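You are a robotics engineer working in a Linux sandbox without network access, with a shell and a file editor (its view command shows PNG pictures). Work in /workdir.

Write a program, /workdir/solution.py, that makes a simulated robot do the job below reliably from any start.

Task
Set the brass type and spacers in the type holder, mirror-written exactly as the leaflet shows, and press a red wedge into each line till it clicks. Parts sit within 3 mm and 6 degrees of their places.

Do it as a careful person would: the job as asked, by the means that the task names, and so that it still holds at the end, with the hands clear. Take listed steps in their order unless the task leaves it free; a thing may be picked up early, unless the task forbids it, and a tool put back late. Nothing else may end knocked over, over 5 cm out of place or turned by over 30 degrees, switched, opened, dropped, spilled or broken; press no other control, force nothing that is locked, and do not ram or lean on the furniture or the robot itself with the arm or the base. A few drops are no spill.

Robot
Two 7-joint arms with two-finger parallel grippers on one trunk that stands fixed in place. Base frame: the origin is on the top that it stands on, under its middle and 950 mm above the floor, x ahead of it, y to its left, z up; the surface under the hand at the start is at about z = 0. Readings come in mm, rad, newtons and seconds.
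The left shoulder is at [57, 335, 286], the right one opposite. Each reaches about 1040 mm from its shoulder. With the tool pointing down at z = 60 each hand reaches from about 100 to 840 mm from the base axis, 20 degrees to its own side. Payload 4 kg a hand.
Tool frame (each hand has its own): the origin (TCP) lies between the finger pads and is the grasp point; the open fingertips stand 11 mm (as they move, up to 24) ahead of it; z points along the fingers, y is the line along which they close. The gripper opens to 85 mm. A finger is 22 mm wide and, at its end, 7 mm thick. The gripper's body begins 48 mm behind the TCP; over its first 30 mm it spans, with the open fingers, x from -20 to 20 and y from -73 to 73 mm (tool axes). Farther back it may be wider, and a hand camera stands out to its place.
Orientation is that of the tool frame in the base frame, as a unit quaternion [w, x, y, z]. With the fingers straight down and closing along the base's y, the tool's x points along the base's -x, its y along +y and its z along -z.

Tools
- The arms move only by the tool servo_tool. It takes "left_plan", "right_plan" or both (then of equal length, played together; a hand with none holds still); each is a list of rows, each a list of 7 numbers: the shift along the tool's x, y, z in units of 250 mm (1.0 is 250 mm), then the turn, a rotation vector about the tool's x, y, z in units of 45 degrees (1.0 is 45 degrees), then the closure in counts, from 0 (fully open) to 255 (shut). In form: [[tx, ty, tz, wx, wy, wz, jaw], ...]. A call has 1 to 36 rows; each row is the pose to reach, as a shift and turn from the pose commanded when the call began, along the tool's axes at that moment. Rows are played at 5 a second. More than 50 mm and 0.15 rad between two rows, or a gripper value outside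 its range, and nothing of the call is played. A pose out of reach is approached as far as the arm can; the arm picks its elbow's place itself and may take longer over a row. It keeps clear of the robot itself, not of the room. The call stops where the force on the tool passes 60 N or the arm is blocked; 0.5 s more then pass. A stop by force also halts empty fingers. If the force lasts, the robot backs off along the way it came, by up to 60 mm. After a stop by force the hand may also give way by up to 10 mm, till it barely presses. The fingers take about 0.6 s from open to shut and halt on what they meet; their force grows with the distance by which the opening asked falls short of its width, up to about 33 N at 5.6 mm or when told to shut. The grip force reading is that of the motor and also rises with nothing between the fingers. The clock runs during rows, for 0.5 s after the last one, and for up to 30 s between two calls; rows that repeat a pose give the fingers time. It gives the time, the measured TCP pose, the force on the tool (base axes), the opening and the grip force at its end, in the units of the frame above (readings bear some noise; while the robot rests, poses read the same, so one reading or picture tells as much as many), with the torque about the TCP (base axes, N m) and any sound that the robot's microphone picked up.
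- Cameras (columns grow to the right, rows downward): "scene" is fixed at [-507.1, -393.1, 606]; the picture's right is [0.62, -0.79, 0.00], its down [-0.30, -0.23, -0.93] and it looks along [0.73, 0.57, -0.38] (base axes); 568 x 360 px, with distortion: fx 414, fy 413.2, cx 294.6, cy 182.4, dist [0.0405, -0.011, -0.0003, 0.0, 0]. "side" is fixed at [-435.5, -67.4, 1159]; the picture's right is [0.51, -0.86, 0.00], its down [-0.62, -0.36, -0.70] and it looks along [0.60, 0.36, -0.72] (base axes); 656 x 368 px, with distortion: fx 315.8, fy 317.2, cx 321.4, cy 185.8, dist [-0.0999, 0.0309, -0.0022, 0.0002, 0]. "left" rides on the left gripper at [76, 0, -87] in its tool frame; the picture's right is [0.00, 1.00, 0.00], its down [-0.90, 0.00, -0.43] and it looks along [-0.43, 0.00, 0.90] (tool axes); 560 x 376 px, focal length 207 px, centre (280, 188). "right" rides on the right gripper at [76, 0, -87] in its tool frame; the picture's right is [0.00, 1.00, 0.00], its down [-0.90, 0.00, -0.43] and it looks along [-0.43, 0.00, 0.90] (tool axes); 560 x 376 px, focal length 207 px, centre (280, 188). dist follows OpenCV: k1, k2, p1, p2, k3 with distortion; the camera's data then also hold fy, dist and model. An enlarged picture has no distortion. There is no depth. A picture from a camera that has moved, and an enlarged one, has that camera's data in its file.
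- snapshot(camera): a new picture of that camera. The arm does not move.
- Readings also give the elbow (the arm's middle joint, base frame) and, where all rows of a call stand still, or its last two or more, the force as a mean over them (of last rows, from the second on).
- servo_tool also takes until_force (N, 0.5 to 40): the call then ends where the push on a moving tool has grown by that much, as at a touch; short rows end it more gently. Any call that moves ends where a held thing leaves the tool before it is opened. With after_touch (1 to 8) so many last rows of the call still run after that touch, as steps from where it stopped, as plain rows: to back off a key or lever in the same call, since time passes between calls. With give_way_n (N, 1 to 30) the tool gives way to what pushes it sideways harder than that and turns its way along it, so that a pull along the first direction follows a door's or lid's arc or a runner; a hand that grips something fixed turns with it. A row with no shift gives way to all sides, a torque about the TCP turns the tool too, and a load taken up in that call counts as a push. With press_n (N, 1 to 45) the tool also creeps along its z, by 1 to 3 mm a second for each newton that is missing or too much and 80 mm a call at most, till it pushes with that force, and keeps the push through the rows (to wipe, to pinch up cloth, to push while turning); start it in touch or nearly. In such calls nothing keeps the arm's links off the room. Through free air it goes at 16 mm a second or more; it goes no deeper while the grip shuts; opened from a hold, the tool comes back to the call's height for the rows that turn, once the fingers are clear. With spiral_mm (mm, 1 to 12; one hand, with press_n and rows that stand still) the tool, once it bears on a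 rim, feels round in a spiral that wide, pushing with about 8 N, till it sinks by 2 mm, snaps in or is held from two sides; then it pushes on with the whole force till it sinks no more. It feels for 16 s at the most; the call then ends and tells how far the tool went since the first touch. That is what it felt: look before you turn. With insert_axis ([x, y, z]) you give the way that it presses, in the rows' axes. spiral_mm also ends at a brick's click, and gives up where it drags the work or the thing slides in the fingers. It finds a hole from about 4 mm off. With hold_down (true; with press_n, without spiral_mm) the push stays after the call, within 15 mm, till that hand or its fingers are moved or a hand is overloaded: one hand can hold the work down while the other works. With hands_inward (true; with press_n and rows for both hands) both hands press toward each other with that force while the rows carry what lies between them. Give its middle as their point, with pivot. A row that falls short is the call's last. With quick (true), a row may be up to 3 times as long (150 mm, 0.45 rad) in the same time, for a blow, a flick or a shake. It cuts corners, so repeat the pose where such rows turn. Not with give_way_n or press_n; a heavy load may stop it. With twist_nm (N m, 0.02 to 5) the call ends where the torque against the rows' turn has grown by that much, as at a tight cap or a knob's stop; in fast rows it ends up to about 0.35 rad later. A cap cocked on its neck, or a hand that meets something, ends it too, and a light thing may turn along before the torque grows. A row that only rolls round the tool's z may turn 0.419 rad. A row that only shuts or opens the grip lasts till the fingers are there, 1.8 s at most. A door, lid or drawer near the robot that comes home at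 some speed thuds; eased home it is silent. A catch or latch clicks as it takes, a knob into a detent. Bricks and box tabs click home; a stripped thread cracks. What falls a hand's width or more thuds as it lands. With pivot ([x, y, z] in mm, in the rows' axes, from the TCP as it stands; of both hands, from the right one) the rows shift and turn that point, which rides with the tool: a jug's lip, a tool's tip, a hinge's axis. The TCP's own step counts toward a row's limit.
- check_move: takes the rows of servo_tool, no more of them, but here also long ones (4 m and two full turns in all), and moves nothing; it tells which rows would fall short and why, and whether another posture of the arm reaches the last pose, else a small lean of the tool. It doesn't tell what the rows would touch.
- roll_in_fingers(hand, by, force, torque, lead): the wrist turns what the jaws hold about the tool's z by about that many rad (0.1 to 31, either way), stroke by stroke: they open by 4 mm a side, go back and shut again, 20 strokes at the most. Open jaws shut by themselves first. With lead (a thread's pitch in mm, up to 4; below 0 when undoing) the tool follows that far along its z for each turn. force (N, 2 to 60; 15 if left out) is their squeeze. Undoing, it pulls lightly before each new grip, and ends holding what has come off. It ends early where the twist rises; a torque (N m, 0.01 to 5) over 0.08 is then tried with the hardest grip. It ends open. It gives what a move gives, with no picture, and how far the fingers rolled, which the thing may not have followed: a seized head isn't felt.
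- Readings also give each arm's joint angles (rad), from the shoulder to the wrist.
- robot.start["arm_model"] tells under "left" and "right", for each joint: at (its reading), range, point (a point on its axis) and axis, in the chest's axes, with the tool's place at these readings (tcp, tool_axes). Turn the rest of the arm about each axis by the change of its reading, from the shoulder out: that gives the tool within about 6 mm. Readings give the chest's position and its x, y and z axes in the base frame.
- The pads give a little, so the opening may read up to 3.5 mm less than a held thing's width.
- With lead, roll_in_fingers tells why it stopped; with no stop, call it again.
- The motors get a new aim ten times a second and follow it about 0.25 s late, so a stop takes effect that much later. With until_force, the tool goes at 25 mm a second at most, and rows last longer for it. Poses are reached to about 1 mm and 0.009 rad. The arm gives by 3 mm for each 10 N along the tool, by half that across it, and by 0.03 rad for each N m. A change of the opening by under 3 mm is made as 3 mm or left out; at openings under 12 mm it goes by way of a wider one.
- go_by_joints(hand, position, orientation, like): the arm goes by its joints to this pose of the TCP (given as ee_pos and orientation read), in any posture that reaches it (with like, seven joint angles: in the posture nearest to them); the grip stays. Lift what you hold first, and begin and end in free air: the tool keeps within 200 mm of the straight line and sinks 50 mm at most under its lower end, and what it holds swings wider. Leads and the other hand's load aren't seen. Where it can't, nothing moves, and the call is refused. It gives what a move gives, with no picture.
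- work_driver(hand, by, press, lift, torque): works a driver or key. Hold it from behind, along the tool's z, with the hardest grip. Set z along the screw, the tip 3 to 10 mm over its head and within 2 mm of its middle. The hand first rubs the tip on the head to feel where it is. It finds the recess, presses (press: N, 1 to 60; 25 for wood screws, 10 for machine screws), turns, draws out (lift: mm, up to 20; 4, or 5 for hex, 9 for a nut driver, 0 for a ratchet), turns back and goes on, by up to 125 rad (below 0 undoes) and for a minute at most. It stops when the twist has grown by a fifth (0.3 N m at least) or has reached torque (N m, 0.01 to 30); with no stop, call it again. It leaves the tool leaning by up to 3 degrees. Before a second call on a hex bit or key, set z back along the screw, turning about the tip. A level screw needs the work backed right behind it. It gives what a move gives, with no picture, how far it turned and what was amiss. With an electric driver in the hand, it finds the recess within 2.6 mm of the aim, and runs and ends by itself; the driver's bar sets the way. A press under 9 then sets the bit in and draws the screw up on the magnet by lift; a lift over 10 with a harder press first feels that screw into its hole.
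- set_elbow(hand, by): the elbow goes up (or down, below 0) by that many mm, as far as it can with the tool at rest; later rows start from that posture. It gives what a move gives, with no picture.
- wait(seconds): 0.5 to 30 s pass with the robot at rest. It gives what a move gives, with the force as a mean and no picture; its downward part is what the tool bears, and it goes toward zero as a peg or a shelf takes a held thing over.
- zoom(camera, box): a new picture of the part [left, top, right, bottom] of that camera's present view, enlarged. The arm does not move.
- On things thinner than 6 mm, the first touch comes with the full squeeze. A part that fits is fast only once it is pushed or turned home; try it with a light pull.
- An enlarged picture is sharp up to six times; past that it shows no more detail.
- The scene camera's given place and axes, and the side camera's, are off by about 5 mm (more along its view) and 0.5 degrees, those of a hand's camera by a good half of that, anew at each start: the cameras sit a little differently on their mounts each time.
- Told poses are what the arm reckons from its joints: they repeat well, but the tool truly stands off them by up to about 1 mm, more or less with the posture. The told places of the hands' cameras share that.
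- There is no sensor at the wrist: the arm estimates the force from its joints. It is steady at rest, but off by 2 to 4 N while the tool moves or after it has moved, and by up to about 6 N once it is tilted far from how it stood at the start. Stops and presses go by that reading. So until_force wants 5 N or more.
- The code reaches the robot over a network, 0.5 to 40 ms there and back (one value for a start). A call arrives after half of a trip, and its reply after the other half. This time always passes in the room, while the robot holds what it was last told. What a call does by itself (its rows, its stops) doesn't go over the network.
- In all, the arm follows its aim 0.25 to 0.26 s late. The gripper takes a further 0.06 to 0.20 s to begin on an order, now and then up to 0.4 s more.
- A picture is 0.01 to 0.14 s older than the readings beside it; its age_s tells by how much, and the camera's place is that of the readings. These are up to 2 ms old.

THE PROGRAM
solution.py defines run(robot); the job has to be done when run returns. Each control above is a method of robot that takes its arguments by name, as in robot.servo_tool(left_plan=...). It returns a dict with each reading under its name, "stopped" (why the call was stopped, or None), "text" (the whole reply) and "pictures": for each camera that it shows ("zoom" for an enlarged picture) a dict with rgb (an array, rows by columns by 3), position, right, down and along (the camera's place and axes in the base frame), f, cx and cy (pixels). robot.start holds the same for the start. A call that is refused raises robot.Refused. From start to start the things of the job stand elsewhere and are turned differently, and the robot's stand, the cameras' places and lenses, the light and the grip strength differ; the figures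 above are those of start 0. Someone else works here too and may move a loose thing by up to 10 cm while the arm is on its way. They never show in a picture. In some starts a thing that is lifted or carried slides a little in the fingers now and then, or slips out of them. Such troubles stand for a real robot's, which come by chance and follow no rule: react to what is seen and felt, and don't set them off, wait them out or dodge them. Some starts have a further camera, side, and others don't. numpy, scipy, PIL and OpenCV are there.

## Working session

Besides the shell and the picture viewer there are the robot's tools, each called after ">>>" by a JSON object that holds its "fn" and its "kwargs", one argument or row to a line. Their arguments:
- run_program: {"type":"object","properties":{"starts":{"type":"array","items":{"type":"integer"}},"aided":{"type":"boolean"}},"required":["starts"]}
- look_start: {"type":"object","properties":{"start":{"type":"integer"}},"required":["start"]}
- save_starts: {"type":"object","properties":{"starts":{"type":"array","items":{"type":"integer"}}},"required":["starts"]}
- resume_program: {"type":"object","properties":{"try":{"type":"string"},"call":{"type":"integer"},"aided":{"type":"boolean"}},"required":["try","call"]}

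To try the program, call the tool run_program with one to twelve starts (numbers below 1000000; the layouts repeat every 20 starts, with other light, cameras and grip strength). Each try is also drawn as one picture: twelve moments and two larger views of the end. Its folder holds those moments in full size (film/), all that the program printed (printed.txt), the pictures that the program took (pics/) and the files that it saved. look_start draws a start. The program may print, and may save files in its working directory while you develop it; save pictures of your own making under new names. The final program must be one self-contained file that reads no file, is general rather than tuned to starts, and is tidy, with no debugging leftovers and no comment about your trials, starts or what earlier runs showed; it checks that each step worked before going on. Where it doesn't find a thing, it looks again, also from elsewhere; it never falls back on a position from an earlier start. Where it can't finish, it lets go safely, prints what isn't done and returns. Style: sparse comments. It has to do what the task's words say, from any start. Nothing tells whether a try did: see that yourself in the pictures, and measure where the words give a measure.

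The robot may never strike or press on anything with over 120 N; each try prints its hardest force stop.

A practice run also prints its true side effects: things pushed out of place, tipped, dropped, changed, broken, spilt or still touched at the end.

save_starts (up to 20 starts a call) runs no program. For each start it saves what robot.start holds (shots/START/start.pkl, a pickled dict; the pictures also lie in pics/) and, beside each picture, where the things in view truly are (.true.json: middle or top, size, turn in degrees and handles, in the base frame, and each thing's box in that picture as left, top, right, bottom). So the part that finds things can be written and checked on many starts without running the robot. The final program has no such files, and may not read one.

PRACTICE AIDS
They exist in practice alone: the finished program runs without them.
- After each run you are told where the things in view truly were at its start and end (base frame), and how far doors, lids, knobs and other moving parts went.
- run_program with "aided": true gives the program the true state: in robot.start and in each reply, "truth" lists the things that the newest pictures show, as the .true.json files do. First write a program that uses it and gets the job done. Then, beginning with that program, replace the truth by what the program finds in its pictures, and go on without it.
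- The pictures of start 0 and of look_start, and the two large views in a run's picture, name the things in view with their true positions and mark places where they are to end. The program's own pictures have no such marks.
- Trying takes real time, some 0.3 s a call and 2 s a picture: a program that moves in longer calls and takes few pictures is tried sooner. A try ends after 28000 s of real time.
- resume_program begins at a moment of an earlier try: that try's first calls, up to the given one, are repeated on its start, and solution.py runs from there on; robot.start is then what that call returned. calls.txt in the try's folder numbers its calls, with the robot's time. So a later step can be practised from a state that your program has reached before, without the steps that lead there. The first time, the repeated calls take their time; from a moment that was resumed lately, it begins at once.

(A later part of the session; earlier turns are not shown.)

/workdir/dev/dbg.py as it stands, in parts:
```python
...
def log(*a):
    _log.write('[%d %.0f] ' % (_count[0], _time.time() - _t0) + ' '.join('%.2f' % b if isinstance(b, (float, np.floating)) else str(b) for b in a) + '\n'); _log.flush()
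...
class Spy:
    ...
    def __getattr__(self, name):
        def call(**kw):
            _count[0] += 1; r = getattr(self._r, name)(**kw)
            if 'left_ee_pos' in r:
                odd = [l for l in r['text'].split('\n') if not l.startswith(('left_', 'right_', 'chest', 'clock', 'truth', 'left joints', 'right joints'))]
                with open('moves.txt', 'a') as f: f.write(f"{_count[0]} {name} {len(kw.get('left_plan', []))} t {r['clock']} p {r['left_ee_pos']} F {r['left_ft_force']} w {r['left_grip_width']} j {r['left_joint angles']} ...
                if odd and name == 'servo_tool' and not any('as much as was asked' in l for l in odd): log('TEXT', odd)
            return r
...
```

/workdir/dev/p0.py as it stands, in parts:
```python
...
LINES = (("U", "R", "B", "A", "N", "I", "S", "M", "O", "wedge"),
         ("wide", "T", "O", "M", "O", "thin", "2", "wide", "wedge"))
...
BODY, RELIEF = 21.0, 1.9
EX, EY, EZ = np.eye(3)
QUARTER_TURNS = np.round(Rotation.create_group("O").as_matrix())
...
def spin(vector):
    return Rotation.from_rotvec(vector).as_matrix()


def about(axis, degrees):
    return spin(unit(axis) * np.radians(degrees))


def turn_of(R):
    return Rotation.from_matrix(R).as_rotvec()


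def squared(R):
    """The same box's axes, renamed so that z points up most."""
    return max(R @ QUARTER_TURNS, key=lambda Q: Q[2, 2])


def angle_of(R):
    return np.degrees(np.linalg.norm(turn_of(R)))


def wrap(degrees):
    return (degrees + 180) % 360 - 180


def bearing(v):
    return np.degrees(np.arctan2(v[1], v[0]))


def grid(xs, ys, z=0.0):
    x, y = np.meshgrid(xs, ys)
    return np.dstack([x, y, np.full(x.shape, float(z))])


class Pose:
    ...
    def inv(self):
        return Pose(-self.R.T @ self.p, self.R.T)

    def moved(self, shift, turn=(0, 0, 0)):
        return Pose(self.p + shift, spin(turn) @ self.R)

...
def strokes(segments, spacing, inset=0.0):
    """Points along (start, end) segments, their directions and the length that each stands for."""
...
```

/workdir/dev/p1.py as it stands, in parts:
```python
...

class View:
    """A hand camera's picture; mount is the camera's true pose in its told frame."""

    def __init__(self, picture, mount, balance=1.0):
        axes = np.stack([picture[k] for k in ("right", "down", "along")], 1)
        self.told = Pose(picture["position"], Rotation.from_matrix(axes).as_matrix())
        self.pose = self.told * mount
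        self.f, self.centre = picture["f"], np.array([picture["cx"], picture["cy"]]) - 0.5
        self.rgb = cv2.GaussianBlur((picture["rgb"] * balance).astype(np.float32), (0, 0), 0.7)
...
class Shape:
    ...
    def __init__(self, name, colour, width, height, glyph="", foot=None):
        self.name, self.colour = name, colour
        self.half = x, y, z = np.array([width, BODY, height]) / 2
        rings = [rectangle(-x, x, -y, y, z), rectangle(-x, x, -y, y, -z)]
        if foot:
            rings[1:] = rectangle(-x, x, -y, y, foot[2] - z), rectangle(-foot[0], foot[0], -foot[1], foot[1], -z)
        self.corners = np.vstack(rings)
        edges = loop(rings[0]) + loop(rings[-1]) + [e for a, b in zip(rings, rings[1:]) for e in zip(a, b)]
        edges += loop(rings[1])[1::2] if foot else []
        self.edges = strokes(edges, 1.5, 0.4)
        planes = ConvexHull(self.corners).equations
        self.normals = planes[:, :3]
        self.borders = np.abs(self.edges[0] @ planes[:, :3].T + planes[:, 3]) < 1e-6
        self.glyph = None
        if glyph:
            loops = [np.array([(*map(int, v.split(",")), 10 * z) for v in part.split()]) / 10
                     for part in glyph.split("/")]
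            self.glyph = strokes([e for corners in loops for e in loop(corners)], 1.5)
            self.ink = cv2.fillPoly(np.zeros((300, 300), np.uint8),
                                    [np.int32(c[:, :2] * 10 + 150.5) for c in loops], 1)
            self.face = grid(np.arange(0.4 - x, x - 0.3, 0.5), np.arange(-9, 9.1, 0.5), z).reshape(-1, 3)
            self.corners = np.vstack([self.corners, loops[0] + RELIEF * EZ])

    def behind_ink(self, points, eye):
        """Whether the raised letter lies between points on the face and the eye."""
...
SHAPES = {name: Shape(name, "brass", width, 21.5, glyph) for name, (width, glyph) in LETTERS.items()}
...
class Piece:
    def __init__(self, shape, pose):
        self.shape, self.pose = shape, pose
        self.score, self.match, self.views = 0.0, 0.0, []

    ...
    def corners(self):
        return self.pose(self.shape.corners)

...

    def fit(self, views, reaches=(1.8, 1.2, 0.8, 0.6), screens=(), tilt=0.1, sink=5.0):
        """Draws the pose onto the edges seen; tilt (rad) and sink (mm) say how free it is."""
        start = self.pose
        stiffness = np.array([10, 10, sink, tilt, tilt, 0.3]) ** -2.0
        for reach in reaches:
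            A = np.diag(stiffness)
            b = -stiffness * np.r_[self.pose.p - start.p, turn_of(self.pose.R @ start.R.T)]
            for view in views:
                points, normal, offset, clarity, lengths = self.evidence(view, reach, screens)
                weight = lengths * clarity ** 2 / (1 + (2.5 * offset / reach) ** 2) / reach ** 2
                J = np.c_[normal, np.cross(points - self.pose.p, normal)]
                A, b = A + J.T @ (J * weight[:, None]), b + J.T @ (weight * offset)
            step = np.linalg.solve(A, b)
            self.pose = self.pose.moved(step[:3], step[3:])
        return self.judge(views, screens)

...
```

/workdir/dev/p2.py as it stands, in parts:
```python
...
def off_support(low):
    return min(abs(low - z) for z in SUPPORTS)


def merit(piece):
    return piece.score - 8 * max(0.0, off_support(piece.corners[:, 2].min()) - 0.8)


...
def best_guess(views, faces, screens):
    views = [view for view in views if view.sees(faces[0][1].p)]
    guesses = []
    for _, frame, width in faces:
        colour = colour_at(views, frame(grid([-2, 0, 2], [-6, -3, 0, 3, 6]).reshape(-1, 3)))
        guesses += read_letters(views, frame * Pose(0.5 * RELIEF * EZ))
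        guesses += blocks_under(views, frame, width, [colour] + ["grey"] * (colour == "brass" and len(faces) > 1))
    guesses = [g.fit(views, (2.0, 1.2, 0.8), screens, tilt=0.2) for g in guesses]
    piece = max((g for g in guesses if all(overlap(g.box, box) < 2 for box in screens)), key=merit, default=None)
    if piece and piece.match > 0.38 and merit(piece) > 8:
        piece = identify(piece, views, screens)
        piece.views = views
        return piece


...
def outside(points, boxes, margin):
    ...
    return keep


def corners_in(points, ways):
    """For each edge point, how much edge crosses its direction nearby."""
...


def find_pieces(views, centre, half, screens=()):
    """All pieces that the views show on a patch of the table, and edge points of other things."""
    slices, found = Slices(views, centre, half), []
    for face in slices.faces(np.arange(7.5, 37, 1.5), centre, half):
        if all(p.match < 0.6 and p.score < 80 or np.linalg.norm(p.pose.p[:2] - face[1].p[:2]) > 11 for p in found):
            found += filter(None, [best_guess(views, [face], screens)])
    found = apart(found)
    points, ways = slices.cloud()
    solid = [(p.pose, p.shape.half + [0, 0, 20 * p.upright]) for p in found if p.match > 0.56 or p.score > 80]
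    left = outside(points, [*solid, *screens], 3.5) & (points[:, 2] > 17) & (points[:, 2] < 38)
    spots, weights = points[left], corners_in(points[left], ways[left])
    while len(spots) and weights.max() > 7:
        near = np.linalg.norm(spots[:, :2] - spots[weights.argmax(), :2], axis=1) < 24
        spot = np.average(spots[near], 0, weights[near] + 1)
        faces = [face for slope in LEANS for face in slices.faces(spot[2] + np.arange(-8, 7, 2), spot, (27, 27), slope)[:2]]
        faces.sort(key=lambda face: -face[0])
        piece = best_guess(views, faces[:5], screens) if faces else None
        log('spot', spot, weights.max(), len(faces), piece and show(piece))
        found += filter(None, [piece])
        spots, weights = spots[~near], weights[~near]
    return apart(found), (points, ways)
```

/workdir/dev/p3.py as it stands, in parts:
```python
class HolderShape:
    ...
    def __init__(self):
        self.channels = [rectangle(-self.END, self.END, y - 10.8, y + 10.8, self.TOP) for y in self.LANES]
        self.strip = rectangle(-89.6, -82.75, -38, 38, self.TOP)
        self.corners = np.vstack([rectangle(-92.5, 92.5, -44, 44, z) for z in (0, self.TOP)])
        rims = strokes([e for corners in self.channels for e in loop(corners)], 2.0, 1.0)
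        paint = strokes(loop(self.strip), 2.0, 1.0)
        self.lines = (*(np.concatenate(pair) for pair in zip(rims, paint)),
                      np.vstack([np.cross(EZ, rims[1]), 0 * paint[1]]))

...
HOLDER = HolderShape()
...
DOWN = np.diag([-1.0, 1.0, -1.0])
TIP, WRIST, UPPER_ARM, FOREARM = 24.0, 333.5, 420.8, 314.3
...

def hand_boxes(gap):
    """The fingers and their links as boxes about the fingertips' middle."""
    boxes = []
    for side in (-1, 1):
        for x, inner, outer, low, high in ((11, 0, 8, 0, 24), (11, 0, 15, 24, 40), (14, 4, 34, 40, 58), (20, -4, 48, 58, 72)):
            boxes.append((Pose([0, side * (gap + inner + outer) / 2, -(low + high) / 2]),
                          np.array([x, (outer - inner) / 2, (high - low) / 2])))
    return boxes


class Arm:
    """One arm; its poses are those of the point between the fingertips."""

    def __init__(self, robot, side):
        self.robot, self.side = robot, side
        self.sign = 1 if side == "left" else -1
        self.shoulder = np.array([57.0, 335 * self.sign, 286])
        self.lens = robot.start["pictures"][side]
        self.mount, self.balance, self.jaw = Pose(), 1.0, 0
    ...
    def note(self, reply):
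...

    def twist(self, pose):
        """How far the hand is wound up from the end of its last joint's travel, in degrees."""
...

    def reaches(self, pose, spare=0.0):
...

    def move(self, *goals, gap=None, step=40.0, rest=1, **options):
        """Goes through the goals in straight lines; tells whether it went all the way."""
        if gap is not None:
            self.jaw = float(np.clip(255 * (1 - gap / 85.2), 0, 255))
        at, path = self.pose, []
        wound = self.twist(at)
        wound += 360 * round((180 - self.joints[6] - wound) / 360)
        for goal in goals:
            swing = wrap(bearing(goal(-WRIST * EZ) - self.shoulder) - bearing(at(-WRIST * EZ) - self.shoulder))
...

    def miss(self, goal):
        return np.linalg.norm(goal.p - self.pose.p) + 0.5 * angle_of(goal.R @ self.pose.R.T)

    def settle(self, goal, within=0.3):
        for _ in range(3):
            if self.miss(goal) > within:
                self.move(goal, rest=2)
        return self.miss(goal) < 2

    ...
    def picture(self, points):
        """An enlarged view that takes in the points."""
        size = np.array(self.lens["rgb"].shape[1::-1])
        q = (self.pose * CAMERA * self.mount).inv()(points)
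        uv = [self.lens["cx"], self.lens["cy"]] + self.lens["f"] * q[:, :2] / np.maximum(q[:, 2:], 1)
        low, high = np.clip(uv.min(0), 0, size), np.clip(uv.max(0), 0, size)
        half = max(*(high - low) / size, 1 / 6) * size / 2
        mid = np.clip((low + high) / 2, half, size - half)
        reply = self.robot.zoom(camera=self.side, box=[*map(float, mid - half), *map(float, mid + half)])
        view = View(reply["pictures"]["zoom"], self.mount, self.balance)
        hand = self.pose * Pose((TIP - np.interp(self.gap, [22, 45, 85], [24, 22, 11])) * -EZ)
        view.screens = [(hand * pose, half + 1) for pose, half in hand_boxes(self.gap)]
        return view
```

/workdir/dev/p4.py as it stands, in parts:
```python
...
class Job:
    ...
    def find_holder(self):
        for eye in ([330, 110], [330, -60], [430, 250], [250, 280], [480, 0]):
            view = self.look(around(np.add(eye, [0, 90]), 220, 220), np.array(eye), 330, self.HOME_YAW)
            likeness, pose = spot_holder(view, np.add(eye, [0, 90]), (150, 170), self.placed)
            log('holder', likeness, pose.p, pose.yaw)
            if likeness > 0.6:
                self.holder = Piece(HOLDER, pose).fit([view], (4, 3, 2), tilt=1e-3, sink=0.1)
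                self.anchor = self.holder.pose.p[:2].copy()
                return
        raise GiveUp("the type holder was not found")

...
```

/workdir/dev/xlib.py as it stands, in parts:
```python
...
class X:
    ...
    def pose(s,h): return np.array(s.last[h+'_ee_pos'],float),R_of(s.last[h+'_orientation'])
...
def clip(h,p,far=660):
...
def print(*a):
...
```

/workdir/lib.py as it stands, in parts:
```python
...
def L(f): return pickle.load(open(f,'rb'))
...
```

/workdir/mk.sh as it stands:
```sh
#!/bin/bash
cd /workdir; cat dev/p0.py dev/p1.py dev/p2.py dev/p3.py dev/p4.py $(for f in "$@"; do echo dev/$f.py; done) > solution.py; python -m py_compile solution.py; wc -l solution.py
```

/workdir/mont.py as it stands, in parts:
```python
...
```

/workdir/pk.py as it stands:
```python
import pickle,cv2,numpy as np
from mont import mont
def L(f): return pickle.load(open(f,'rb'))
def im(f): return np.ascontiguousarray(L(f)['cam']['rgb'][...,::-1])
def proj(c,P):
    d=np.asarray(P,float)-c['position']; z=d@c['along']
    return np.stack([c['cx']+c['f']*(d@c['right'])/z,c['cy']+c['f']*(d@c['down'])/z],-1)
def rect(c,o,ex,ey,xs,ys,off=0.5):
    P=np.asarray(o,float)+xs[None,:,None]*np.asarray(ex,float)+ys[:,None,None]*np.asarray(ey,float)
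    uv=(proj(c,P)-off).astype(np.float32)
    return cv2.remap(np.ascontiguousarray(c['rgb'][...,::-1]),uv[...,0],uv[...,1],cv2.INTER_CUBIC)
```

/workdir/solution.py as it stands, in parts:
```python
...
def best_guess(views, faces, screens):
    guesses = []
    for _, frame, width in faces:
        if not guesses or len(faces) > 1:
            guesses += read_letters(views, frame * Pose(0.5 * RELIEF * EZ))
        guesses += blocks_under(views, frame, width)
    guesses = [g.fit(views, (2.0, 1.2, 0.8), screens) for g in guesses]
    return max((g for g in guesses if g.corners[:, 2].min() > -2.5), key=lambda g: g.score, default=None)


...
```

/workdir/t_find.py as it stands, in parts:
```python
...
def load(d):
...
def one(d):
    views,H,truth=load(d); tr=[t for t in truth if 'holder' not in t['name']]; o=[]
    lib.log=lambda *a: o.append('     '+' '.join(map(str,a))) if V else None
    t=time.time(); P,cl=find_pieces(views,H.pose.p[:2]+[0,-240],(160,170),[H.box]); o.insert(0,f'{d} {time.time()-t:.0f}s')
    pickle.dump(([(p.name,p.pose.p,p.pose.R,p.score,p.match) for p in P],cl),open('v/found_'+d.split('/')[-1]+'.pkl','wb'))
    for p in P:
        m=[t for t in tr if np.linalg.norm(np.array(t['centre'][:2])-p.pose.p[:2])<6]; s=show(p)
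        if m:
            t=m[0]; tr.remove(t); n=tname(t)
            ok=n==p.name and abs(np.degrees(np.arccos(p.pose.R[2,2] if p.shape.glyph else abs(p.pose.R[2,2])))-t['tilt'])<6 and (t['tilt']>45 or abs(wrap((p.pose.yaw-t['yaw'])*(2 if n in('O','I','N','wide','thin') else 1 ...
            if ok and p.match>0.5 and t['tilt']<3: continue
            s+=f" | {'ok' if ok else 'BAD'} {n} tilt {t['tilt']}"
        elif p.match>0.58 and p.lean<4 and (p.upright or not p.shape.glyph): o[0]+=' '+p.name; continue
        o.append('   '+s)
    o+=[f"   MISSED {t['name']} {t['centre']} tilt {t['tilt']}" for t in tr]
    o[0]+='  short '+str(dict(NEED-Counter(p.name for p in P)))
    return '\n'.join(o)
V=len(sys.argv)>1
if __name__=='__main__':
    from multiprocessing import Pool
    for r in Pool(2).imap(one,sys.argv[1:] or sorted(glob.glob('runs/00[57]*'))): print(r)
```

```bash
cd /workdir && python - <<'E'
s=open('dev/p1.py').read()
s=s.replace('''    def fit(self, views, reaches=(1.8, 1.2, 0.8, 0.6), screens=(), tilt=0.1, sink=5.0):
        """Draws the pose onto the edges seen; tilt (rad) and sink (mm) say how free it is."""
        start = self.pose
        stiffness = np.array([10, 10, sink, tilt, tilt, 0.3]) ** -2.0
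        for reach in reaches:
            A = np.diag(stiffness)
            b = -stiffness * np.r_[self.pose.p - start.p, turn_of(self.pose.R @ start.R.T)]
''','''    def fit(self, views, reaches=(1.8, 1.2, 0.8, 0.6), screens=(), play=LOOSE, axes=np.eye(3)):
        """Draws the pose onto the edges seen; play says how free it is along and about the axes."""
        start, both = self.pose, np.kron(np.eye(2), axes)
        stiffness = both @ np.diag(np.array(play) ** -2.0) @ both.T
        for reach in reaches:
            A, b = stiffness, -stiffness @ np.r_[self.pose.p - start.p, turn_of(self.pose.R @ start.R.T)]
''')
s=s.replace('''class View:''','''LOOSE, RESTING, PINCHED = (10, 10, 5, 0.15, 0.15, 0.3), (10, 10, 0.03, 3e-4, 3e-4, 0.3), (3, 0.2, 3, 0.003, 0.1, 0.003)


class View:''',1)
s=s.replace('''        self.glyph = None
        if glyph:''','''        self.skin = np.vstack([self.edges[0][::2], *(grid(np.linspace(-x, x, 5), np.linspace(-y, y, 5), k * z).reshape(-1, 3)
                                                    for k in (0, 1))])
        flips = [np.eye(3), np.diag([-1, -1, 1]), np.diag([1, -1, -1]), np.diag([-1, 1, -1])]
        self.twins = flips if colour == "grey" else flips[:2 if name in ("O", "I", "N", "wedge") else 1]
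        self.glyph = None
        if glyph:''')
s=s.replace('''            self.corners = np.vstack([self.corners, loops[0] + RELIEF * EZ])
''','''            self.corners = np.vstack([self.corners, loops[0] + RELIEF * EZ])
            self.skin = np.vstack([self.skin, self.glyph[0][::2] + RELIEF * EZ])
''')
s=s.replace("self.score, self.match, self.views = 0.0, 0.0, []","self.score, self.match, self.views, self.sure = 0.0, 0.0, [], False")
open('dev/p1.py','w').write(s)
s=open('dev/p2.py').read()
s=s.replace(", screens, tilt=0.2) for g",", screens) for g")
s=s.replace('''        piece.views = views
''','''        piece.pose.R = max(piece.pose.R @ piece.shape.twins, key=lambda R: R[2, 2])
        piece.views = views
''').replace("        log('spot', spot, weights.max(), len(faces), piece and show(piece))\n","")
s=s.replace('''def merit(piece):
    return piece.score - 8 * max(0.0, off_support(piece.corners[:, 2].min()) - 0.8)''','''def merit(piece):
    habit = 6 * (piece.shape.colour == "grey" and abs(piece.pose.R[2, 2]) > 0.72)
    return piece.score + habit - 8 * max(0.0, off_support(piece.corners[:, 2].min()) - 0.8)''')
s=s.replace("merit(piece) > 8:","piece.score > 8 and merit(piece) > 8:")
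open('dev/p2.py','w').write(s)
s=open('dev/p3.py').read()
s=s.replace('''        rims = strokes(''','''        self.skin = grid(np.linspace(-92, 92, 47), np.linspace(-43, 43, 23), self.TOP).reshape(-1, 3)
        rims = strokes(''')
i=s.index('def hand_boxes'); j=s.index('class Arm:')
s=s[:i]+'''def hand_boxes(gap):
    """The fingers, their links, the gripper's body, the wrist and the camera about the fingertips' middle."""
    parts = [(0, side * (gap + inner + outer) / 2, x, (outer - inner) / 2, low, high) for side in (-1, 1)
             for x, inner, outer, low, high in ((11, 0, 8, 0, 24), (11, 0, 15, 24, 40), (14, 4, 34, 40, 58), (20, -4, 48, 58, 72))]
    parts += [(0, 0, 22, 70, 72, 102), (0, 0, 48, 48, 102, 380), (50, 0, 50, 50, 98, 160)]
    return [(Pose([x, y, -(low + high) / 2]), np.array([wide, deep, (high - low) / 2])) for x, y, wide, deep, low, high in parts]


'''+s[j:]
i=s.index('    def move(self'); j=s.index('    def miss(')
s=s[:i]+'''    def path(self, goals, step):
        """Poses along straight lines through the goals, turning the way that the last joint allows."""
        at, path = self.pose, []
        wound = self.twist(at)
        wound += 360 * round((180 - self.joints[6] - wound) / 360)
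        for goal in goals:
            swing = wrap(bearing(goal(-WRIST * EZ) - self.shoulder) - bearing(at(-WRIST * EZ) - self.shoulder))
            end = wound + wrap(self.twist(goal) - wound) if abs(wrap(goal.yaw - at.yaw)) < 5 else self.twist(goal)
            turn = self.sign * (end - wound) + swing
            a, b = (turn_of(about(EZ, -pose.yaw) @ pose.R @ DOWN) for pose in (at, goal))
            angle = np.hypot(np.radians(turn), np.linalg.norm(b - a))
            n = int(max((np.linalg.norm(goal.p - at.p) + TIP * np.linalg.norm(b - a)) / step, angle / 0.135)) + 1
            path += [Pose(at.p + k * (goal.p - at.p), about(EZ, at.yaw + k * turn) @ spin(a + k * (b - a)) @ DOWN)
                     for k in np.arange(1, n + 1) / n]
            at, wound = goal, end
        return path

    def move(self, *goals, gap=None, step=40.0, rest=0, **options):
        """Goes through the goals; tells whether it went all the way."""
        if gap is not None:
            self.jaw = float(np.clip(255 * (1 - gap / 85.2), 0, 255))
        path = self.path(goals, step) or [self.pose]
        path += path[-1:] * rest
        while path:
            origin, rows = (self.pose * Pose(-TIP * EZ)).inv(), []
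            while path and len(rows) < 36:
                row = origin * path[0] * Pose(-TIP * EZ)
                if angle_of(row.R) > 170:
                    break
                rows.append([*map(float, row.p / 250), *map(float, turn_of(row.R) / (np.pi / 4)), self.jaw])
                path.pop(0)
            self.note(self.robot.servo_tool(**{self.side + "_plan": rows}, **options))
            if self.reply["stopped"]:
                return False
        return True

'''+s[j:]
s=s.replace("self.move(goal, rest=2)","self.move(goal, rest=1)")
s=s.replace("for pose, half in hand_boxes(self.gap)]","for pose, half in hand_boxes(self.gap)[:8]]")
open('dev/p3.py','w').write(s)
s=open('dev/p4.py').read()
s=s.replace("tilt=1e-3, sink=0.1","play=RESTING")
open('dev/p4.py','w').write(s)
s=open('dev/dbg.py').read()
s=s.replace("'left joints', 'right joints'))]","'left joints', 'right joints')) and 'joints allow' not in l]")
s+='''
def show(p): return f'{p.name} sc {p.score:.0f} m {p.match:.2f} at {np.round(p.pose.p,1)} up {np.round(p.pose.R[2],1)} lean {p.lean:.0f} low {p.corners[:,2].min():.1f} yaw {wrap(p.pose.yaw):.0f}'
def sp(P): return f'{np.round(P.p,2)} {np.round(np.degrees(turn_of(P.R)),1)}'
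'''
open('dev/dbg.py','w').write(s)
E
grep -n "odd =" dev/dbg.py; grep -n "servo_tool" runs/007_start14/moves.txt | sed -n '8,9p' | cut -c1-420
```

```text
27:                odd = [l for l in r['text'].split('\n') if not l.startswith(('left_', 'right_', 'chest', 'clock', 'truth', 'left joints', 'right joints')) and 'joints allow' not in l]
9:12 servo_tool 15 t 28.4 p [307.2, 158.7, 223.9] F [0.5, 1.5, 1.1] w 85.0 j [0.836, 0.082, 0.251, 2.068, -0.023, 0.991, -1.098] el [88.2, 307.0, 705.0] ["left joints allow a turn about the tool's z of: [4.189, -1.92]"]
10:14 servo_tool 14 t 31.8 p [270.8, 178.5, 223.8] F [-0.3, 1.4, -0.7] w 85.0 j [0.859, -0.014, 0.244, 2.168, -0.002, 0.988, -2.536] el [61.1, 337.1, 707.0] ["left joints allow a turn about the tool's z of: [5.585, -0.524]"]
```

```bash
cd /workdir && cp dev/p4.py dev/old_p4.py && cat > dev/p4.py <<'E'


# ---------------------------------------------------------------- planning

FLIP = np.diag([1.0, -1.0, -1.0])


class Grip:
    """A hand pose in a piece's frame; the fingers close along the y of the axes and come from their z."""

    def __init__(self, shape, axes, corner, depth, tilt, cost=0.0, spare=8.0):
        half, lean = np.abs(axes.T) @ shape.half, FLIP @ about(EY, tilt)
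        lowest = [corner, 0, half[2] - depth]
        hand = Pose(lowest - 11 * lean[:, 0] * (1 if tilt <= 0 else -1), lean)
        face = hand.inv()(grid(*[np.linspace(-0.95, 0.95, 20)] * 2).reshape(-1, 3)[:, [0, 2, 1]] * half)
        pad = (np.abs(face[:, 0]) < 11) & (face[:, 2] < 0)
        self.area = 4 * half[0] * half[2] * pad.mean()
        off_middle = abs(hand(face[pad])[:, 0].mean()) if pad.any() else 0
        self.hand, self.width = Pose(R=axes) * hand, np.ptp(shape.corners @ axes[:, 1])
        self.gap = self.width + spare
        self.cost = cost + 400 / (self.area + 1) + 0.3 * off_middle + 0.12 * abs(tilt) + 8 - spare


def setting_grips(shape):
    """Grips that leave the side toward the line's last piece free."""
    for tilt in (0, -8, -15, 10):
        for depth in (9.5, 8, 6.5):
            edge = min(11, shape.half[0] - 1.2 - (depth + 1) * np.tan(np.radians(max(0, -tilt))))
            for spare in (8, 5):
                yield Grip(shape, np.eye(3), edge - (tilt > 0) * 22 * np.cos(np.radians(tilt)), depth, tilt, spare=spare)


def free_grips(shape, axes, tilts, cost=0.0):
    x, _, z = np.abs(axes.T) @ shape.half
    for tilt in tilts:
        side = 1 if tilt <= 0 else -1
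        for corner in np.arange(x - 4, 24, 4) if abs(tilt) < 25 else x - np.arange(0, 9, 2):
            for depth in 2 * z - np.arange(2, 2 * z - 4, 2.5):
                for spare in (9, 5):
                    grip = Grip(shape, axes, side * corner, depth, tilt, cost + 6 * abs(axes[2, 1]), spare)
                    if grip.area > 35:
                        yield grip


def axes_for(up):
    return [Q for Q in QUARTER_TURNS if Q[:, 2] @ up > 0.9]


def turning_grips(shape, up):
    """Grips that can bring a lying piece a quarter turn nearer to standing, each with the new up."""
    for axes in axes_for(up):
        for side, tilts in ((1, (-35, -40)), (-1, (50, 55))):
            new_up = side * axes[:, 0]
            if new_up[2] > 0.9 or up[2] < -0.9 and abs(new_up[0]) > 0.9:
                yield from ((grip, new_up) for grip in free_grips(shape, axes, tilts))


def distances(hand, gap, points, load=()):
    boxes = [*hand_boxes(gap), *load]
    centres, halves = np.array([pose.p for pose, _ in boxes]), np.array([half for _, half in boxes])
    margin = np.where(centres[:, 2] < -24, 3.0, 0.0)
    local = hand.inv()(points)
    local = local[(np.abs(local[:, :2]) < [125, 100]).all(1)]
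    lowest = (hand(centres)[:, 2] - halves @ np.abs(hand.R[2]) - 2 * margin).min()
    return ((np.abs(local[:, None] - centres) - halves).max(2) - margin).min(1), lowest


class Scene:
    """What is known to stand on the table, and the moves that it leaves room for."""

    STAGES = (125, 15), (125, -30), (125, 55), (95, -5), (150, -5), (95, 40), (150, 35)

    def __init__(self, arm):
        self.arm, self.holder, self.anchor = arm, None, None
        self.loose, self.lines = [], ([], [])
        self.clutter, self.tall = np.zeros((2, 0, 3))

    @property
    def placed(self):
        return [Piece(piece.shape, self.holder.pose * piece.pose) for line in self.lines for piece in line]

    @property
    def fixed_boxes(self):
        return [thing.box for thing in (self.holder, *self.placed)]

    def note_clutter(self, points, ways):
        known = [(p.pose, p.shape.half + [0, 0, 20 * p.upright]) for p in self.loose]
        keep = outside(points, known, 2.5) & outside(points, [(self.holder.pose, HOLDER.half + [10, 5, 70])], 0)
        points, ways = points[keep & (points[:, 2] > 9)], ways[keep & (points[:, 2] > 9)]
        low, high = points[points[:, 2] < 17], points[points[:, 2] > 17]
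        crossing = corners_in(high, ways[points[:, 2] > 17])
        knobs = high[(high[:, 2] > 42) & (crossing > 12)]
        self.tall = np.unique(np.round(knobs / 4) * 4 + 12 * EZ, axis=0)
        self.clutter = np.unique(np.round(np.vstack([low * [1, 1, 0] + 12 * EZ, high[crossing > 7]]) / 2) * 2, axis=0)

    def solids(self, without=None):
        things = [self.holder, *self.placed, *(p for p in self.loose if p is not without)]
        return np.vstack([self.tall] + [thing.pose(thing.shape.skin) for thing in things])

    def among_tall_things(self, hand):
        """Whether the wrist or the camera leaves the open space over the holder and the tray."""
        spots = hand([[0, 0, -130], [0, 0, -380], [60, 0, -130]]) - [*self.anchor, 0]
        low, high = np.minimum(spots[:, 2], 300), spots[:, 2] > 330
        inside = (np.abs(spots[:, 0]) < 175 + 0.1 * low) & (spots[:, 1] < 65 + 0.2 * low) & (spots[:, 1] > -400 - 0.3 * low)
        return not (inside | high).all()

    def risk(self, pose, grip, solids, floor=0.0):
        """The cost of having the open hand round a piece at this pose."""
        hand = pose * grip.hand
        if not (self.arm.reaches(hand) and self.arm.reaches(hand.moved(45 * EZ))):
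            return np.inf
        gaps, lowest = distances(hand, grip.gap, solids)
        room = gaps.min(initial=9)
        if room < 0.3 or lowest < floor + 1.2:
            return np.inf
        return (3 * max(0, 3 - room) + 1.5 * (distances(hand, grip.gap, self.clutter)[0] < 1).sum()
                + 0.2 * max(0, abs(self.arm.twist(hand) - 180) - 140) + 40 * self.among_tall_things(hand))

    def slot(self, shape, line):
        """Where the line's next piece goes, in the holder's frame."""
        last = self.lines[line][-1:]
        start = last[0].pose.p[0] - last[0].shape.half[0] if last else HOLDER.END
        return Pose([start - shape.half[0], HOLDER.LANES[line], HOLDER.FLOOR + shape.half[2]])

    def stages(self, shape, up, usable, solids):
        """Free places on the table for a piece with this side up, each with the cost of going on from there."""
        axes = axes_for(up)[0]
        onward = usable if up[2] > 0.9 else [grip for grip, _ in turning_grips(shape, up)]
        nominal = Pose([0, 0, np.abs(up) @ shape.half + RELIEF * (up[2] < -0.9 and bool(shape.glyph))], axes.T)
        onward = sorted((g for g in onward if distances(nominal * g.hand, g.gap, solids[:0])[1] > 1.5), key=lambda g: g.cost)[:2]
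        things, found = np.vstack([solids, self.clutter])[:, :2], []
        spots = [spot for spot in self.anchor + self.STAGES if np.linalg.norm(things - spot, axis=1).min() > 30]
        for k, spot in enumerate(spots[:3]):
            for yaw in range(0, 360, 15):
                pose = Pose([*spot, 0], about(EZ, yaw)) * nominal
                found.append((k + min((self.risk(pose, grip, solids) for grip in onward), default=np.inf), pose))
        return sorted((f for f in found if f[0] < np.inf), key=lambda f: f[0])

    def plan(self, piece, line):
        """The next move for a piece: a grip, and a place on the table or None for its slot."""
        shape, solids = piece.shape, self.solids(piece)
        slot = self.holder.pose * self.slot(shape, line)
        usable = [grip for grip in setting_grips(shape) if self.arm.reaches(slot * grip.hand, 3)
                  and not self.among_tall_things(slot * grip.hand)]
        options = []
        for twin in shape.twins:
            pose = piece.pose * Pose(R=twin)
            up = pose.R.T @ squared(pose.R)[:, 2]
            if up[2] > 0.9:
                options += [(grip.cost, pose, grip, None) for grip in usable]
            else:
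                options += [(25 + grip.cost + 50 * (up[2] < -0.9), pose, grip, new_up) for grip, new_up in turning_grips(shape, up)]
            if twin is shape.twins[0]:
                options += [(45 + 15 * (up[2] < 0.9) + 50 * (up[2] < -0.9) + grip.cost, pose, grip, up) for axes in axes_for(up)
                            for grip in free_grips(shape, axes, (0, -15, 15, -28, 28))]
        stages, best = {}, (np.inf, None, None, None)
        for cost, pose, grip, up in sorted(options, key=lambda option: option[0]):
            if cost >= best[0]:
                break
            cost += self.risk(pose, grip, solids, max(0.0, piece.corners[:, 2].min()))
            if cost < best[0] and up is None:
                best = cost, pose, grip, None
            elif cost < best[0]:
                key = tuple(np.round(up))
                if key not in stages:
                    stages[key] = self.stages(shape, np.round(up), usable, solids)
                for onward, goal in stages[key]:
                    if cost + onward >= best[0]:
                        break
                    total = cost + onward + self.risk(goal, grip, solids)
                    if total < best[0]:
                        best = total, pose, grip, goal
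        log('plan', piece.name, best[0], best[2] and (sp(best[2].hand), round(best[2].area), best[2].gap), best[3] and sp(best[3]))
        return best[1:]
E
cat > t4.py <<'E'
from t_find import *
import lib
class FakeArm(Arm):
    def __init__(s): s.sign=1; s.shoulder=np.array([57.,335,286])
def scene(d):
    views,H,truth=load(d); P,cl=L('v/found_'+d.split('/')[-1]+'.pkl')
    S=Scene(FakeArm()); S.holder=H; S.anchor=H.pose.p[:2]
    for n,p,R,sc,m in P:
        q=Piece(SHAPES[n],Pose(p,R)); q.pose.R=max(q.pose.R@q.shape.twins,key=lambda R:R[2,2]); S.loose.append(q)
    S.note_clutter(*cl); return S
def one(d):
    S=scene(d); o=[f'{d} clutter {len(S.clutter)} tall {len(S.tall)}']; last=[None]
    lib.log=lambda *a: last.__setitem__(0,a)
    for line,names in enumerate(LINES):
        for n in names:
            c=[p for p in S.loose if p.name==n]
            if c:
                p=c[0]; steps=[]; st=show(p)[25:]
                for k in range(5):
                    t=time.time(); pose,g,goal=S.plan(p,line)
                    if g is None: steps.append('NONE'); break
                    h=pose*g.hand; tl=lambda h: np.degrees(np.arcsin(h.R[2,0]))
                    steps.append(f'[c {last[0][2]:.0f} a {g.area:.0f} tilt {tl(h):.0f} yaw {wrap(h.yaw):.0f} z {h.p[2]:.0f}'+(f' -> tilt {tl(goal*g.hand):.0f} yaw {wrap((goal*g.hand).yaw):.0f} at {np.round(goal.p[:2]-S.anchor)}' if goal else '')+f' {time.time()-t:.0f}s]')
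                    if goal is None: break
                    p.pose=goal
                if len(steps)>1 or g is None or last[0][2]>12: o.append(f'  {n} {st[st.index("up"):]} '+' '.join(steps))
                S.loose.remove(p)
            S.lines[line].append(Piece(SHAPES[n],S.slot(SHAPES[n],line)))
    return '\n'.join(o)
if __name__=='__main__':
    from multiprocessing import Pool
    for r in Pool(2).imap(one,sys.argv[1:] or sorted(glob.glob('runs/00[57]*'))): print(r)
E
time python t4.py runs/007_start14 runs/005_start8 runs/005_start13 runs/007_start2
```

```text
multiprocessing.pool.RemoteTraceback: 
"""
Traceback (most recent call last):
  File "/workdir/t4.py", line 20, in one
    t=time.time(); pose,g,goal=S.plan(p,line)
                               ~~~~~~^^^^^^^^
  File "dev/p4.py", line 173, in plan
    log('plan', piece.name, best[0], best[2] and (sp(best[2].hand), round(best[2].area), best[2].gap), best[3] and sp(best[3]))
                                                  ^^
NameError: name 'sp' is not defined. Did you mean: 'up'?
"""

The above exception was the direct cause of the following exception:

Traceback (most recent call last):
  File "/workdir/t4.py", line 32, in <module>
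    for r in Pool(2).imap(one,sys.argv[1:] or sorted(glob.glob('runs/00[57]*'))): print(r)
             ~~~~~~~~~~~~^^^^^^^^^^^^^^^^^^^^^^^^^^^^^^^^^^^^^^^^^^^^^^^^^^^^^^^
NameError: name 'sp' is not defined

real	0m0.673s
user	0m0.718s
sys	0m0.142s
```

```bash
cd /workdir && echo "def sp(P): return f'{np.round(P.p,2)} {np.round(np.degrees(turn_of(P.R)),1)}'" >> lib.py && time python t4.py runs/007_start14 runs/005_start8 runs/005_start13 runs/007_start2 2>&1 | tail -40
```

```text
runs/007_start14 clutter 3899 tall 57
  B up [-0.  0.  1.] lean 1 low 9.0 yaw -89 [c 45 a 293 tilt 0 yaw -179 z 16 -> tilt 0 yaw 120 at [125.  15.] 0s] [c 3 a 153 tilt 0 yaw 30 z 12 0s]
  N up [-0.  0.  1.] lean 0 low 9.3 yaw -89 [c 47 a 293 tilt 0 yaw -179 z 16 -> tilt 0 yaw 120 at [125.  15.] 0s] [c 3 a 131 tilt 0 yaw 30 z 12 0s]
  wedge up [-0.8 -0.  -0.6] lean 34 low -1.1 yaw 175 [c 64 a 132 tilt -19 yaw -5 z 9 -> tilt 15 yaw 75 at [125.  15.] 0s] [c 33 a 119 tilt -35 yaw 75 z 8 -> tilt 55 yaw -90 at [125.  15.] 1s] [c 4 a 119 tilt 0 yaw -90 z 12 0s]
  O up [-0.  -0.5  0.9] lean 28 low -0.2 yaw 98 [c 47 a 341 tilt -13 yaw 8 z 7 -> tilt 15 yaw 120 at [125.  15.] 0s] [c 2 a 170 tilt 0 yaw 30 z 12 0s]
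  thin up [0. 0. 1.] lean 2 low 0.3 yaw 62 [c 15 a 45 tilt -6 yaw -118 z 14 0s]
  wide up [ 0.  -0.5  0.9] lean 28 low -0.2 yaw 21 [c 48 a 210 tilt 13 yaw 111 z 13 -> tilt -15 yaw -45 at [125.  15.] 0s] [c 5 a 152 tilt -15 yaw 45 z 13 0s]
  wedge up [0. 0. 1.] lean 1 low 9.2 yaw -90 NONE
runs/005_start8 clutter 3421 tall 9
  I up [ 1. -0.  0.] lean 1 low 1.4 yaw 5 [c 63 a 121 tilt -1 yaw -175 z 4 -> tilt 0 yaw -105 at [125.  15.] 1s] [c 40 a 44 tilt -35 yaw 75 z 8 -> tilt 55 yaw -90 at [125.  15.] 1s] [c 6 a 72 tilt 0 yaw -90 z 12 0s]
  wedge up [-1. -0. -0.] lean 2 low -0.5 yaw -108 [c 63 a 162 tilt 1 yaw -108 z 5 -> tilt 0 yaw -105 at [125.  15.] 1s] [c 34 a 119 tilt -35 yaw 75 z 8 -> tilt 55 yaw -90 at [125.  15.] 1s] [c 4 a 119 tilt 0 yaw -90 z 12 0s]
  T up [-0. -0.  1.] lean 0 low 9.8 yaw -90 [c 14 a 85 tilt 10 yaw 90 z 24 0s]
  thin up [0. 0. 1.] lean 0 low 8.7 yaw 90 [c 15 a 38 tilt 10 yaw -90 z 21 0s]
  2 up [-0.  0.  1.] lean 0 low 9.3 yaw 1 [c 17 a 77 tilt 10 yaw -179 z 23 0s]
runs/005_start13 clutter 3314 tall 21
  U up [ 0. -0.  1.] lean 1 low 9.7 yaw 104 [c 49 a 210 tilt -29 yaw 14 z 22 -> tilt -28 yaw 120 at [125.  15.] 1s] [c 3 a 149 tilt 0 yaw 30 z 12 0s]
  B up [-0. -0.  1.] lean 0 low 9.5 yaw -92 [c 47 a 235 tilt -0 yaw 178 z 14 -> tilt 0 yaw 120 at [125.  15.] 0s] [c 3 a 153 tilt 0 yaw 30 z 12 0s]
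  A up [ 0. -1.  0.] lean 1 low 0.9 yaw -56 [c 46 a 41 tilt -35 yaw -90 z 22 -> tilt 55 yaw -90 at [125.  15.] 1s] [c 3 a 164 tilt 0 yaw 180 z 12 0s]
  O up [0. 0. 1.] lean 1 low 9.3 yaw -161 [c 49 a 144 tilt 14 yaw -161 z 22 -> tilt 15 yaw -150 at [125.  15.] 0s] [c 2 a 170 tilt 0 yaw 30 z 12 0s]
  wedge up [-0.9  0.5 -0. ] lean 28 low 0.1 yaw -90 [c 71 a 181 tilt -13 yaw 1 z 7 -> tilt 15 yaw 15 at [125. -30.] 1s] [c 33 a 119 tilt -35 yaw 105 z 8 -> tilt 55 yaw -90 at [125.  15.] 1s] [c 4 a 119 tilt 0 yaw -90 z 12 0s]
  O up [ 0. -0.  1.] lean 1 low 9.1 yaw -24 [c 46 a 289 tilt -1 yaw -114 z 14 -> tilt 0 yaw 120 at [125.  15.] 0s] [c 2 a 170 tilt 0 yaw 30 z 12 0s]
  thin up [-0.  0.  1.] lean 1 low 8.7 yaw 90 [c 45 a 315 tilt 1 yaw 0 z 13 -> tilt 0 yaw 120 at [125.  15.] 0s] [c 7 a 59 tilt 0 yaw 30 z 10 0s]
  wedge up [-1.  0.  0.] lean 1 low -0.5 yaw 0 [c 61 a 250 tilt 1 yaw -180 z 2 -> tilt 0 yaw 75 at [125.  15.] 1s] [c 33 a 119 tilt -35 yaw 75 z 8 -> tilt 55 yaw -90 at [125.  15.] 1s] [c 5 a 104 tilt -8 yaw -90 z 13 0s]
runs/007_start2 clutter 3418 tall 16
  wedge up [ 1. -0. -0.] lean 2 low -0.6 yaw 155 [c 47 a 45 tilt -37 yaw 155 z 13 -> tilt 55 yaw -90 at [125.  15.] 0s] [c 4 a 119 tilt 0 yaw 90 z 12 0s]
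  wedge up [-1.  0. -0.] lean 1 low 7.6 yaw 26 [c 62 a 147 tilt -1 yaw -154 z 15 -> tilt 0 yaw 75 at [125.  15.] 2s] [c 33 a 119 tilt -35 yaw 75 z 8 -> tilt 55 yaw -90 at [125.  15.] 1s] [c 4 a 119 tilt 0 yaw -90 z 12 0s]
real	0m14.902s
user	0m27.323s
sys	0m0.197s
```

```bash
cd /workdir && cat > t5.py <<'E'
from t4 import *
from t3 import plot
ims=[]
for d in sorted(glob.glob('runs/00[57]*')):
    S=scene(d); P,(pts,ways)=L('v/found_'+d.split('/')[-1]+'.pkl'); a=S.anchor
    k=(pts[:,2]>41)&outside(pts,[(S.holder.pose, HOLDER.half + [10, 5, 70])], 0); h=pts[k]; w=ways[k]; cr=corners_in(h,w)
    from scipy.cluster.hierarchy import fclusterdata
    o=d[5:]+' '
    if (cr>3).sum()>1:
        hh=h[cr>3]; lab=fclusterdata(hh,8,'distance')
        for l in np.unique(lab): o+=f'{np.int32(hh[lab==l].mean(0)-[*a,0])} n{(lab==l).sum()} c{cr[cr>3][lab==l].max()}; '
    print(o)
E
python t5.py | cut -c1-330
```

```text
005_start1 [-120 -198   68] n12 c10; [ -98 -229   57] n2 c8; [-122 -249   66] n2 c11; [-134 -241   50] n1 c6; [ -22 -274   63] n8 c7; [ -24 -213   63] n10 c8; [ -24 -226   56] n1 c10; 
005_start13 [-127 -249   65] n2 c4; [-130 -243   48] n3 c62; [ -34 -211   66] n79 c63; [ -60 -196   68] n1 c6; [ -36 -181   58] n1 c26; [ -34 -344   66] n2 c16; [ -34 -312   64] n23 c17; [ -31 -275   49] n3 c33; [ -33 -279   66] n26 c25; [ -24 -288   62] n1 c10; [ -80 -276   58] n1 c6; 
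005_start15 [ -34 -178   66] n2 c8; [ -31 -171   55] n11 c15; [ -31 -204   64] n4 c11; [ -31 -207   52] n1 c18; [ -32 -195   46] n1 c5; [ -90 -269   65] n2 c9; [ -91 -265   50] n1 c5; [ -80 -255   60] n1 c8; [ -86 -226   63] n8 c13; [-103 -224   57] n2 c6; [-103 -223   68] n1 c6; [-122 -249   64] n2 c5; [-128 -249   47] n11 c53;
005_start17 [ -35 -207   62] n19 c13; [-124 -204   68] n10 c6; [-130 -230   48] n2 c10; [-126 -251   65] n26 c20; [-134 -249   46] n45 c55; [  59 -233   66] n1 c6; 
005_start18 [ -21 -307   64] n2 c4; [  21 -332   64] n1 c5; [  59 -330   66] n1 c16; [ -26 -156   55] n12 c9; [ -73 -210   48] n1 c9; [-122 -202   70] n1 c5; 
005_start19 [ -20 -200   64] n2 c9; [ -21 -275   62] n4 c6; [ -25 -240   64] n1 c5; [ -89 -231   66] n14 c13; [-120 -250   63] n22 c22; [-124 -250   44] n67 c67; [ -84 -264   58] n1 c4; [-122 -202   66] n1 c4; 
005_start2 [ -82 -270   66] n3 c121; [-100 -261   68] n1 c7; [ -87 -204   65] n27 c43; [-131 -201   55] n3 c5; [-117 -222   50] n1 c4; [-116 -216   62] n1 c4; [-101 -227   48] n1 c7; [ -83 -238   68] n1 c95; [  50 -328   68] n14 c13; [ -34 -345   57] n4 c5; [ -36 -313   65] n2 c8; [  -6 -305   66] n2 c16; 
005_start3 [ -28 -272   61] n10 c14; [ -26 -217   68] n2 c4; [ -21 -203   64] n2 c7; [ -25 -172   56] n1 c7; [-128 -200   66] n1 c5; 
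005_start4 [  63 -333   64] n2 c6; [  53 -331   64] n1 c7; [ -34 -201   49] n6 c4; [ -31 -177   63] n5 c5; [ -30 -273   66] n2 c15; [ -32 -273   54] n6 c10; [ -68 -307   64] n2 c13; [ -31 -308   64] n18 c16; [-111 -203   64] n2 c7; [-112 -206   56] n1 c16; [ -89 -247   70] n2 c10; [-120 -249   65] n13 c40; [-132 -245   46] n7 c7
005_start6 [ -18 -266   62] n3 c10; [ -17 -264   70] n1 c9; [ -28 -213   42] n8 c7; [ -46 -207   64] n2 c9; [ -79 -209   64] n12 c52; [ -63 -208   70] n1 c14; 
005_start8 [-111 -202   62] n35 c18; [-103 -194   64] n1 c5; [-125 -230   46] n2 c5; [-117 -254   64] n3 c20; [-108 -247   46] n16 c24; [ -23 -304   46] n3 c15; [ -25 -307   63] n2 c14; [ -27 -209   63] n45 c35; [ -28 -235   48] n2 c16; [ -30 -224   46] n2 c8; [ -50 -256   53] n10 c11; [ -28 -274   64] n2 c37; 
005_start9 [  -6 -205   66] n3 c8; [ -27 -190   54] n2 c8; [ -29 -197   67] n3 c10; [ -25 -308   62] n2 c4; [ -21 -322   60] n9 c7; [ -69 -258   51] n6 c15; [-102 -222   57] n10 c7; [-131 -255   50] n11 c10; [-113 -271   58] n1 c4; [-112 -273   66] n1 c5; [-115 -268   44] n1 c4; 
007_start14 [  73 -327   48] n3 c9; [  59 -205   47] n2 c9; [  68 -199   42] n1 c5; [  75 -197   68] n1 c13; [  77 -245   44] n1 c4; [-140 -239   50] n184 c54; [-141 -139   49] n207 c67; 
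007_start2 [  82 -231   44] n4 c10; [  67 -229   47] n6 c8; [-153 -242   48] n80 c39; [-152 -143   48] n74 c47; 
```

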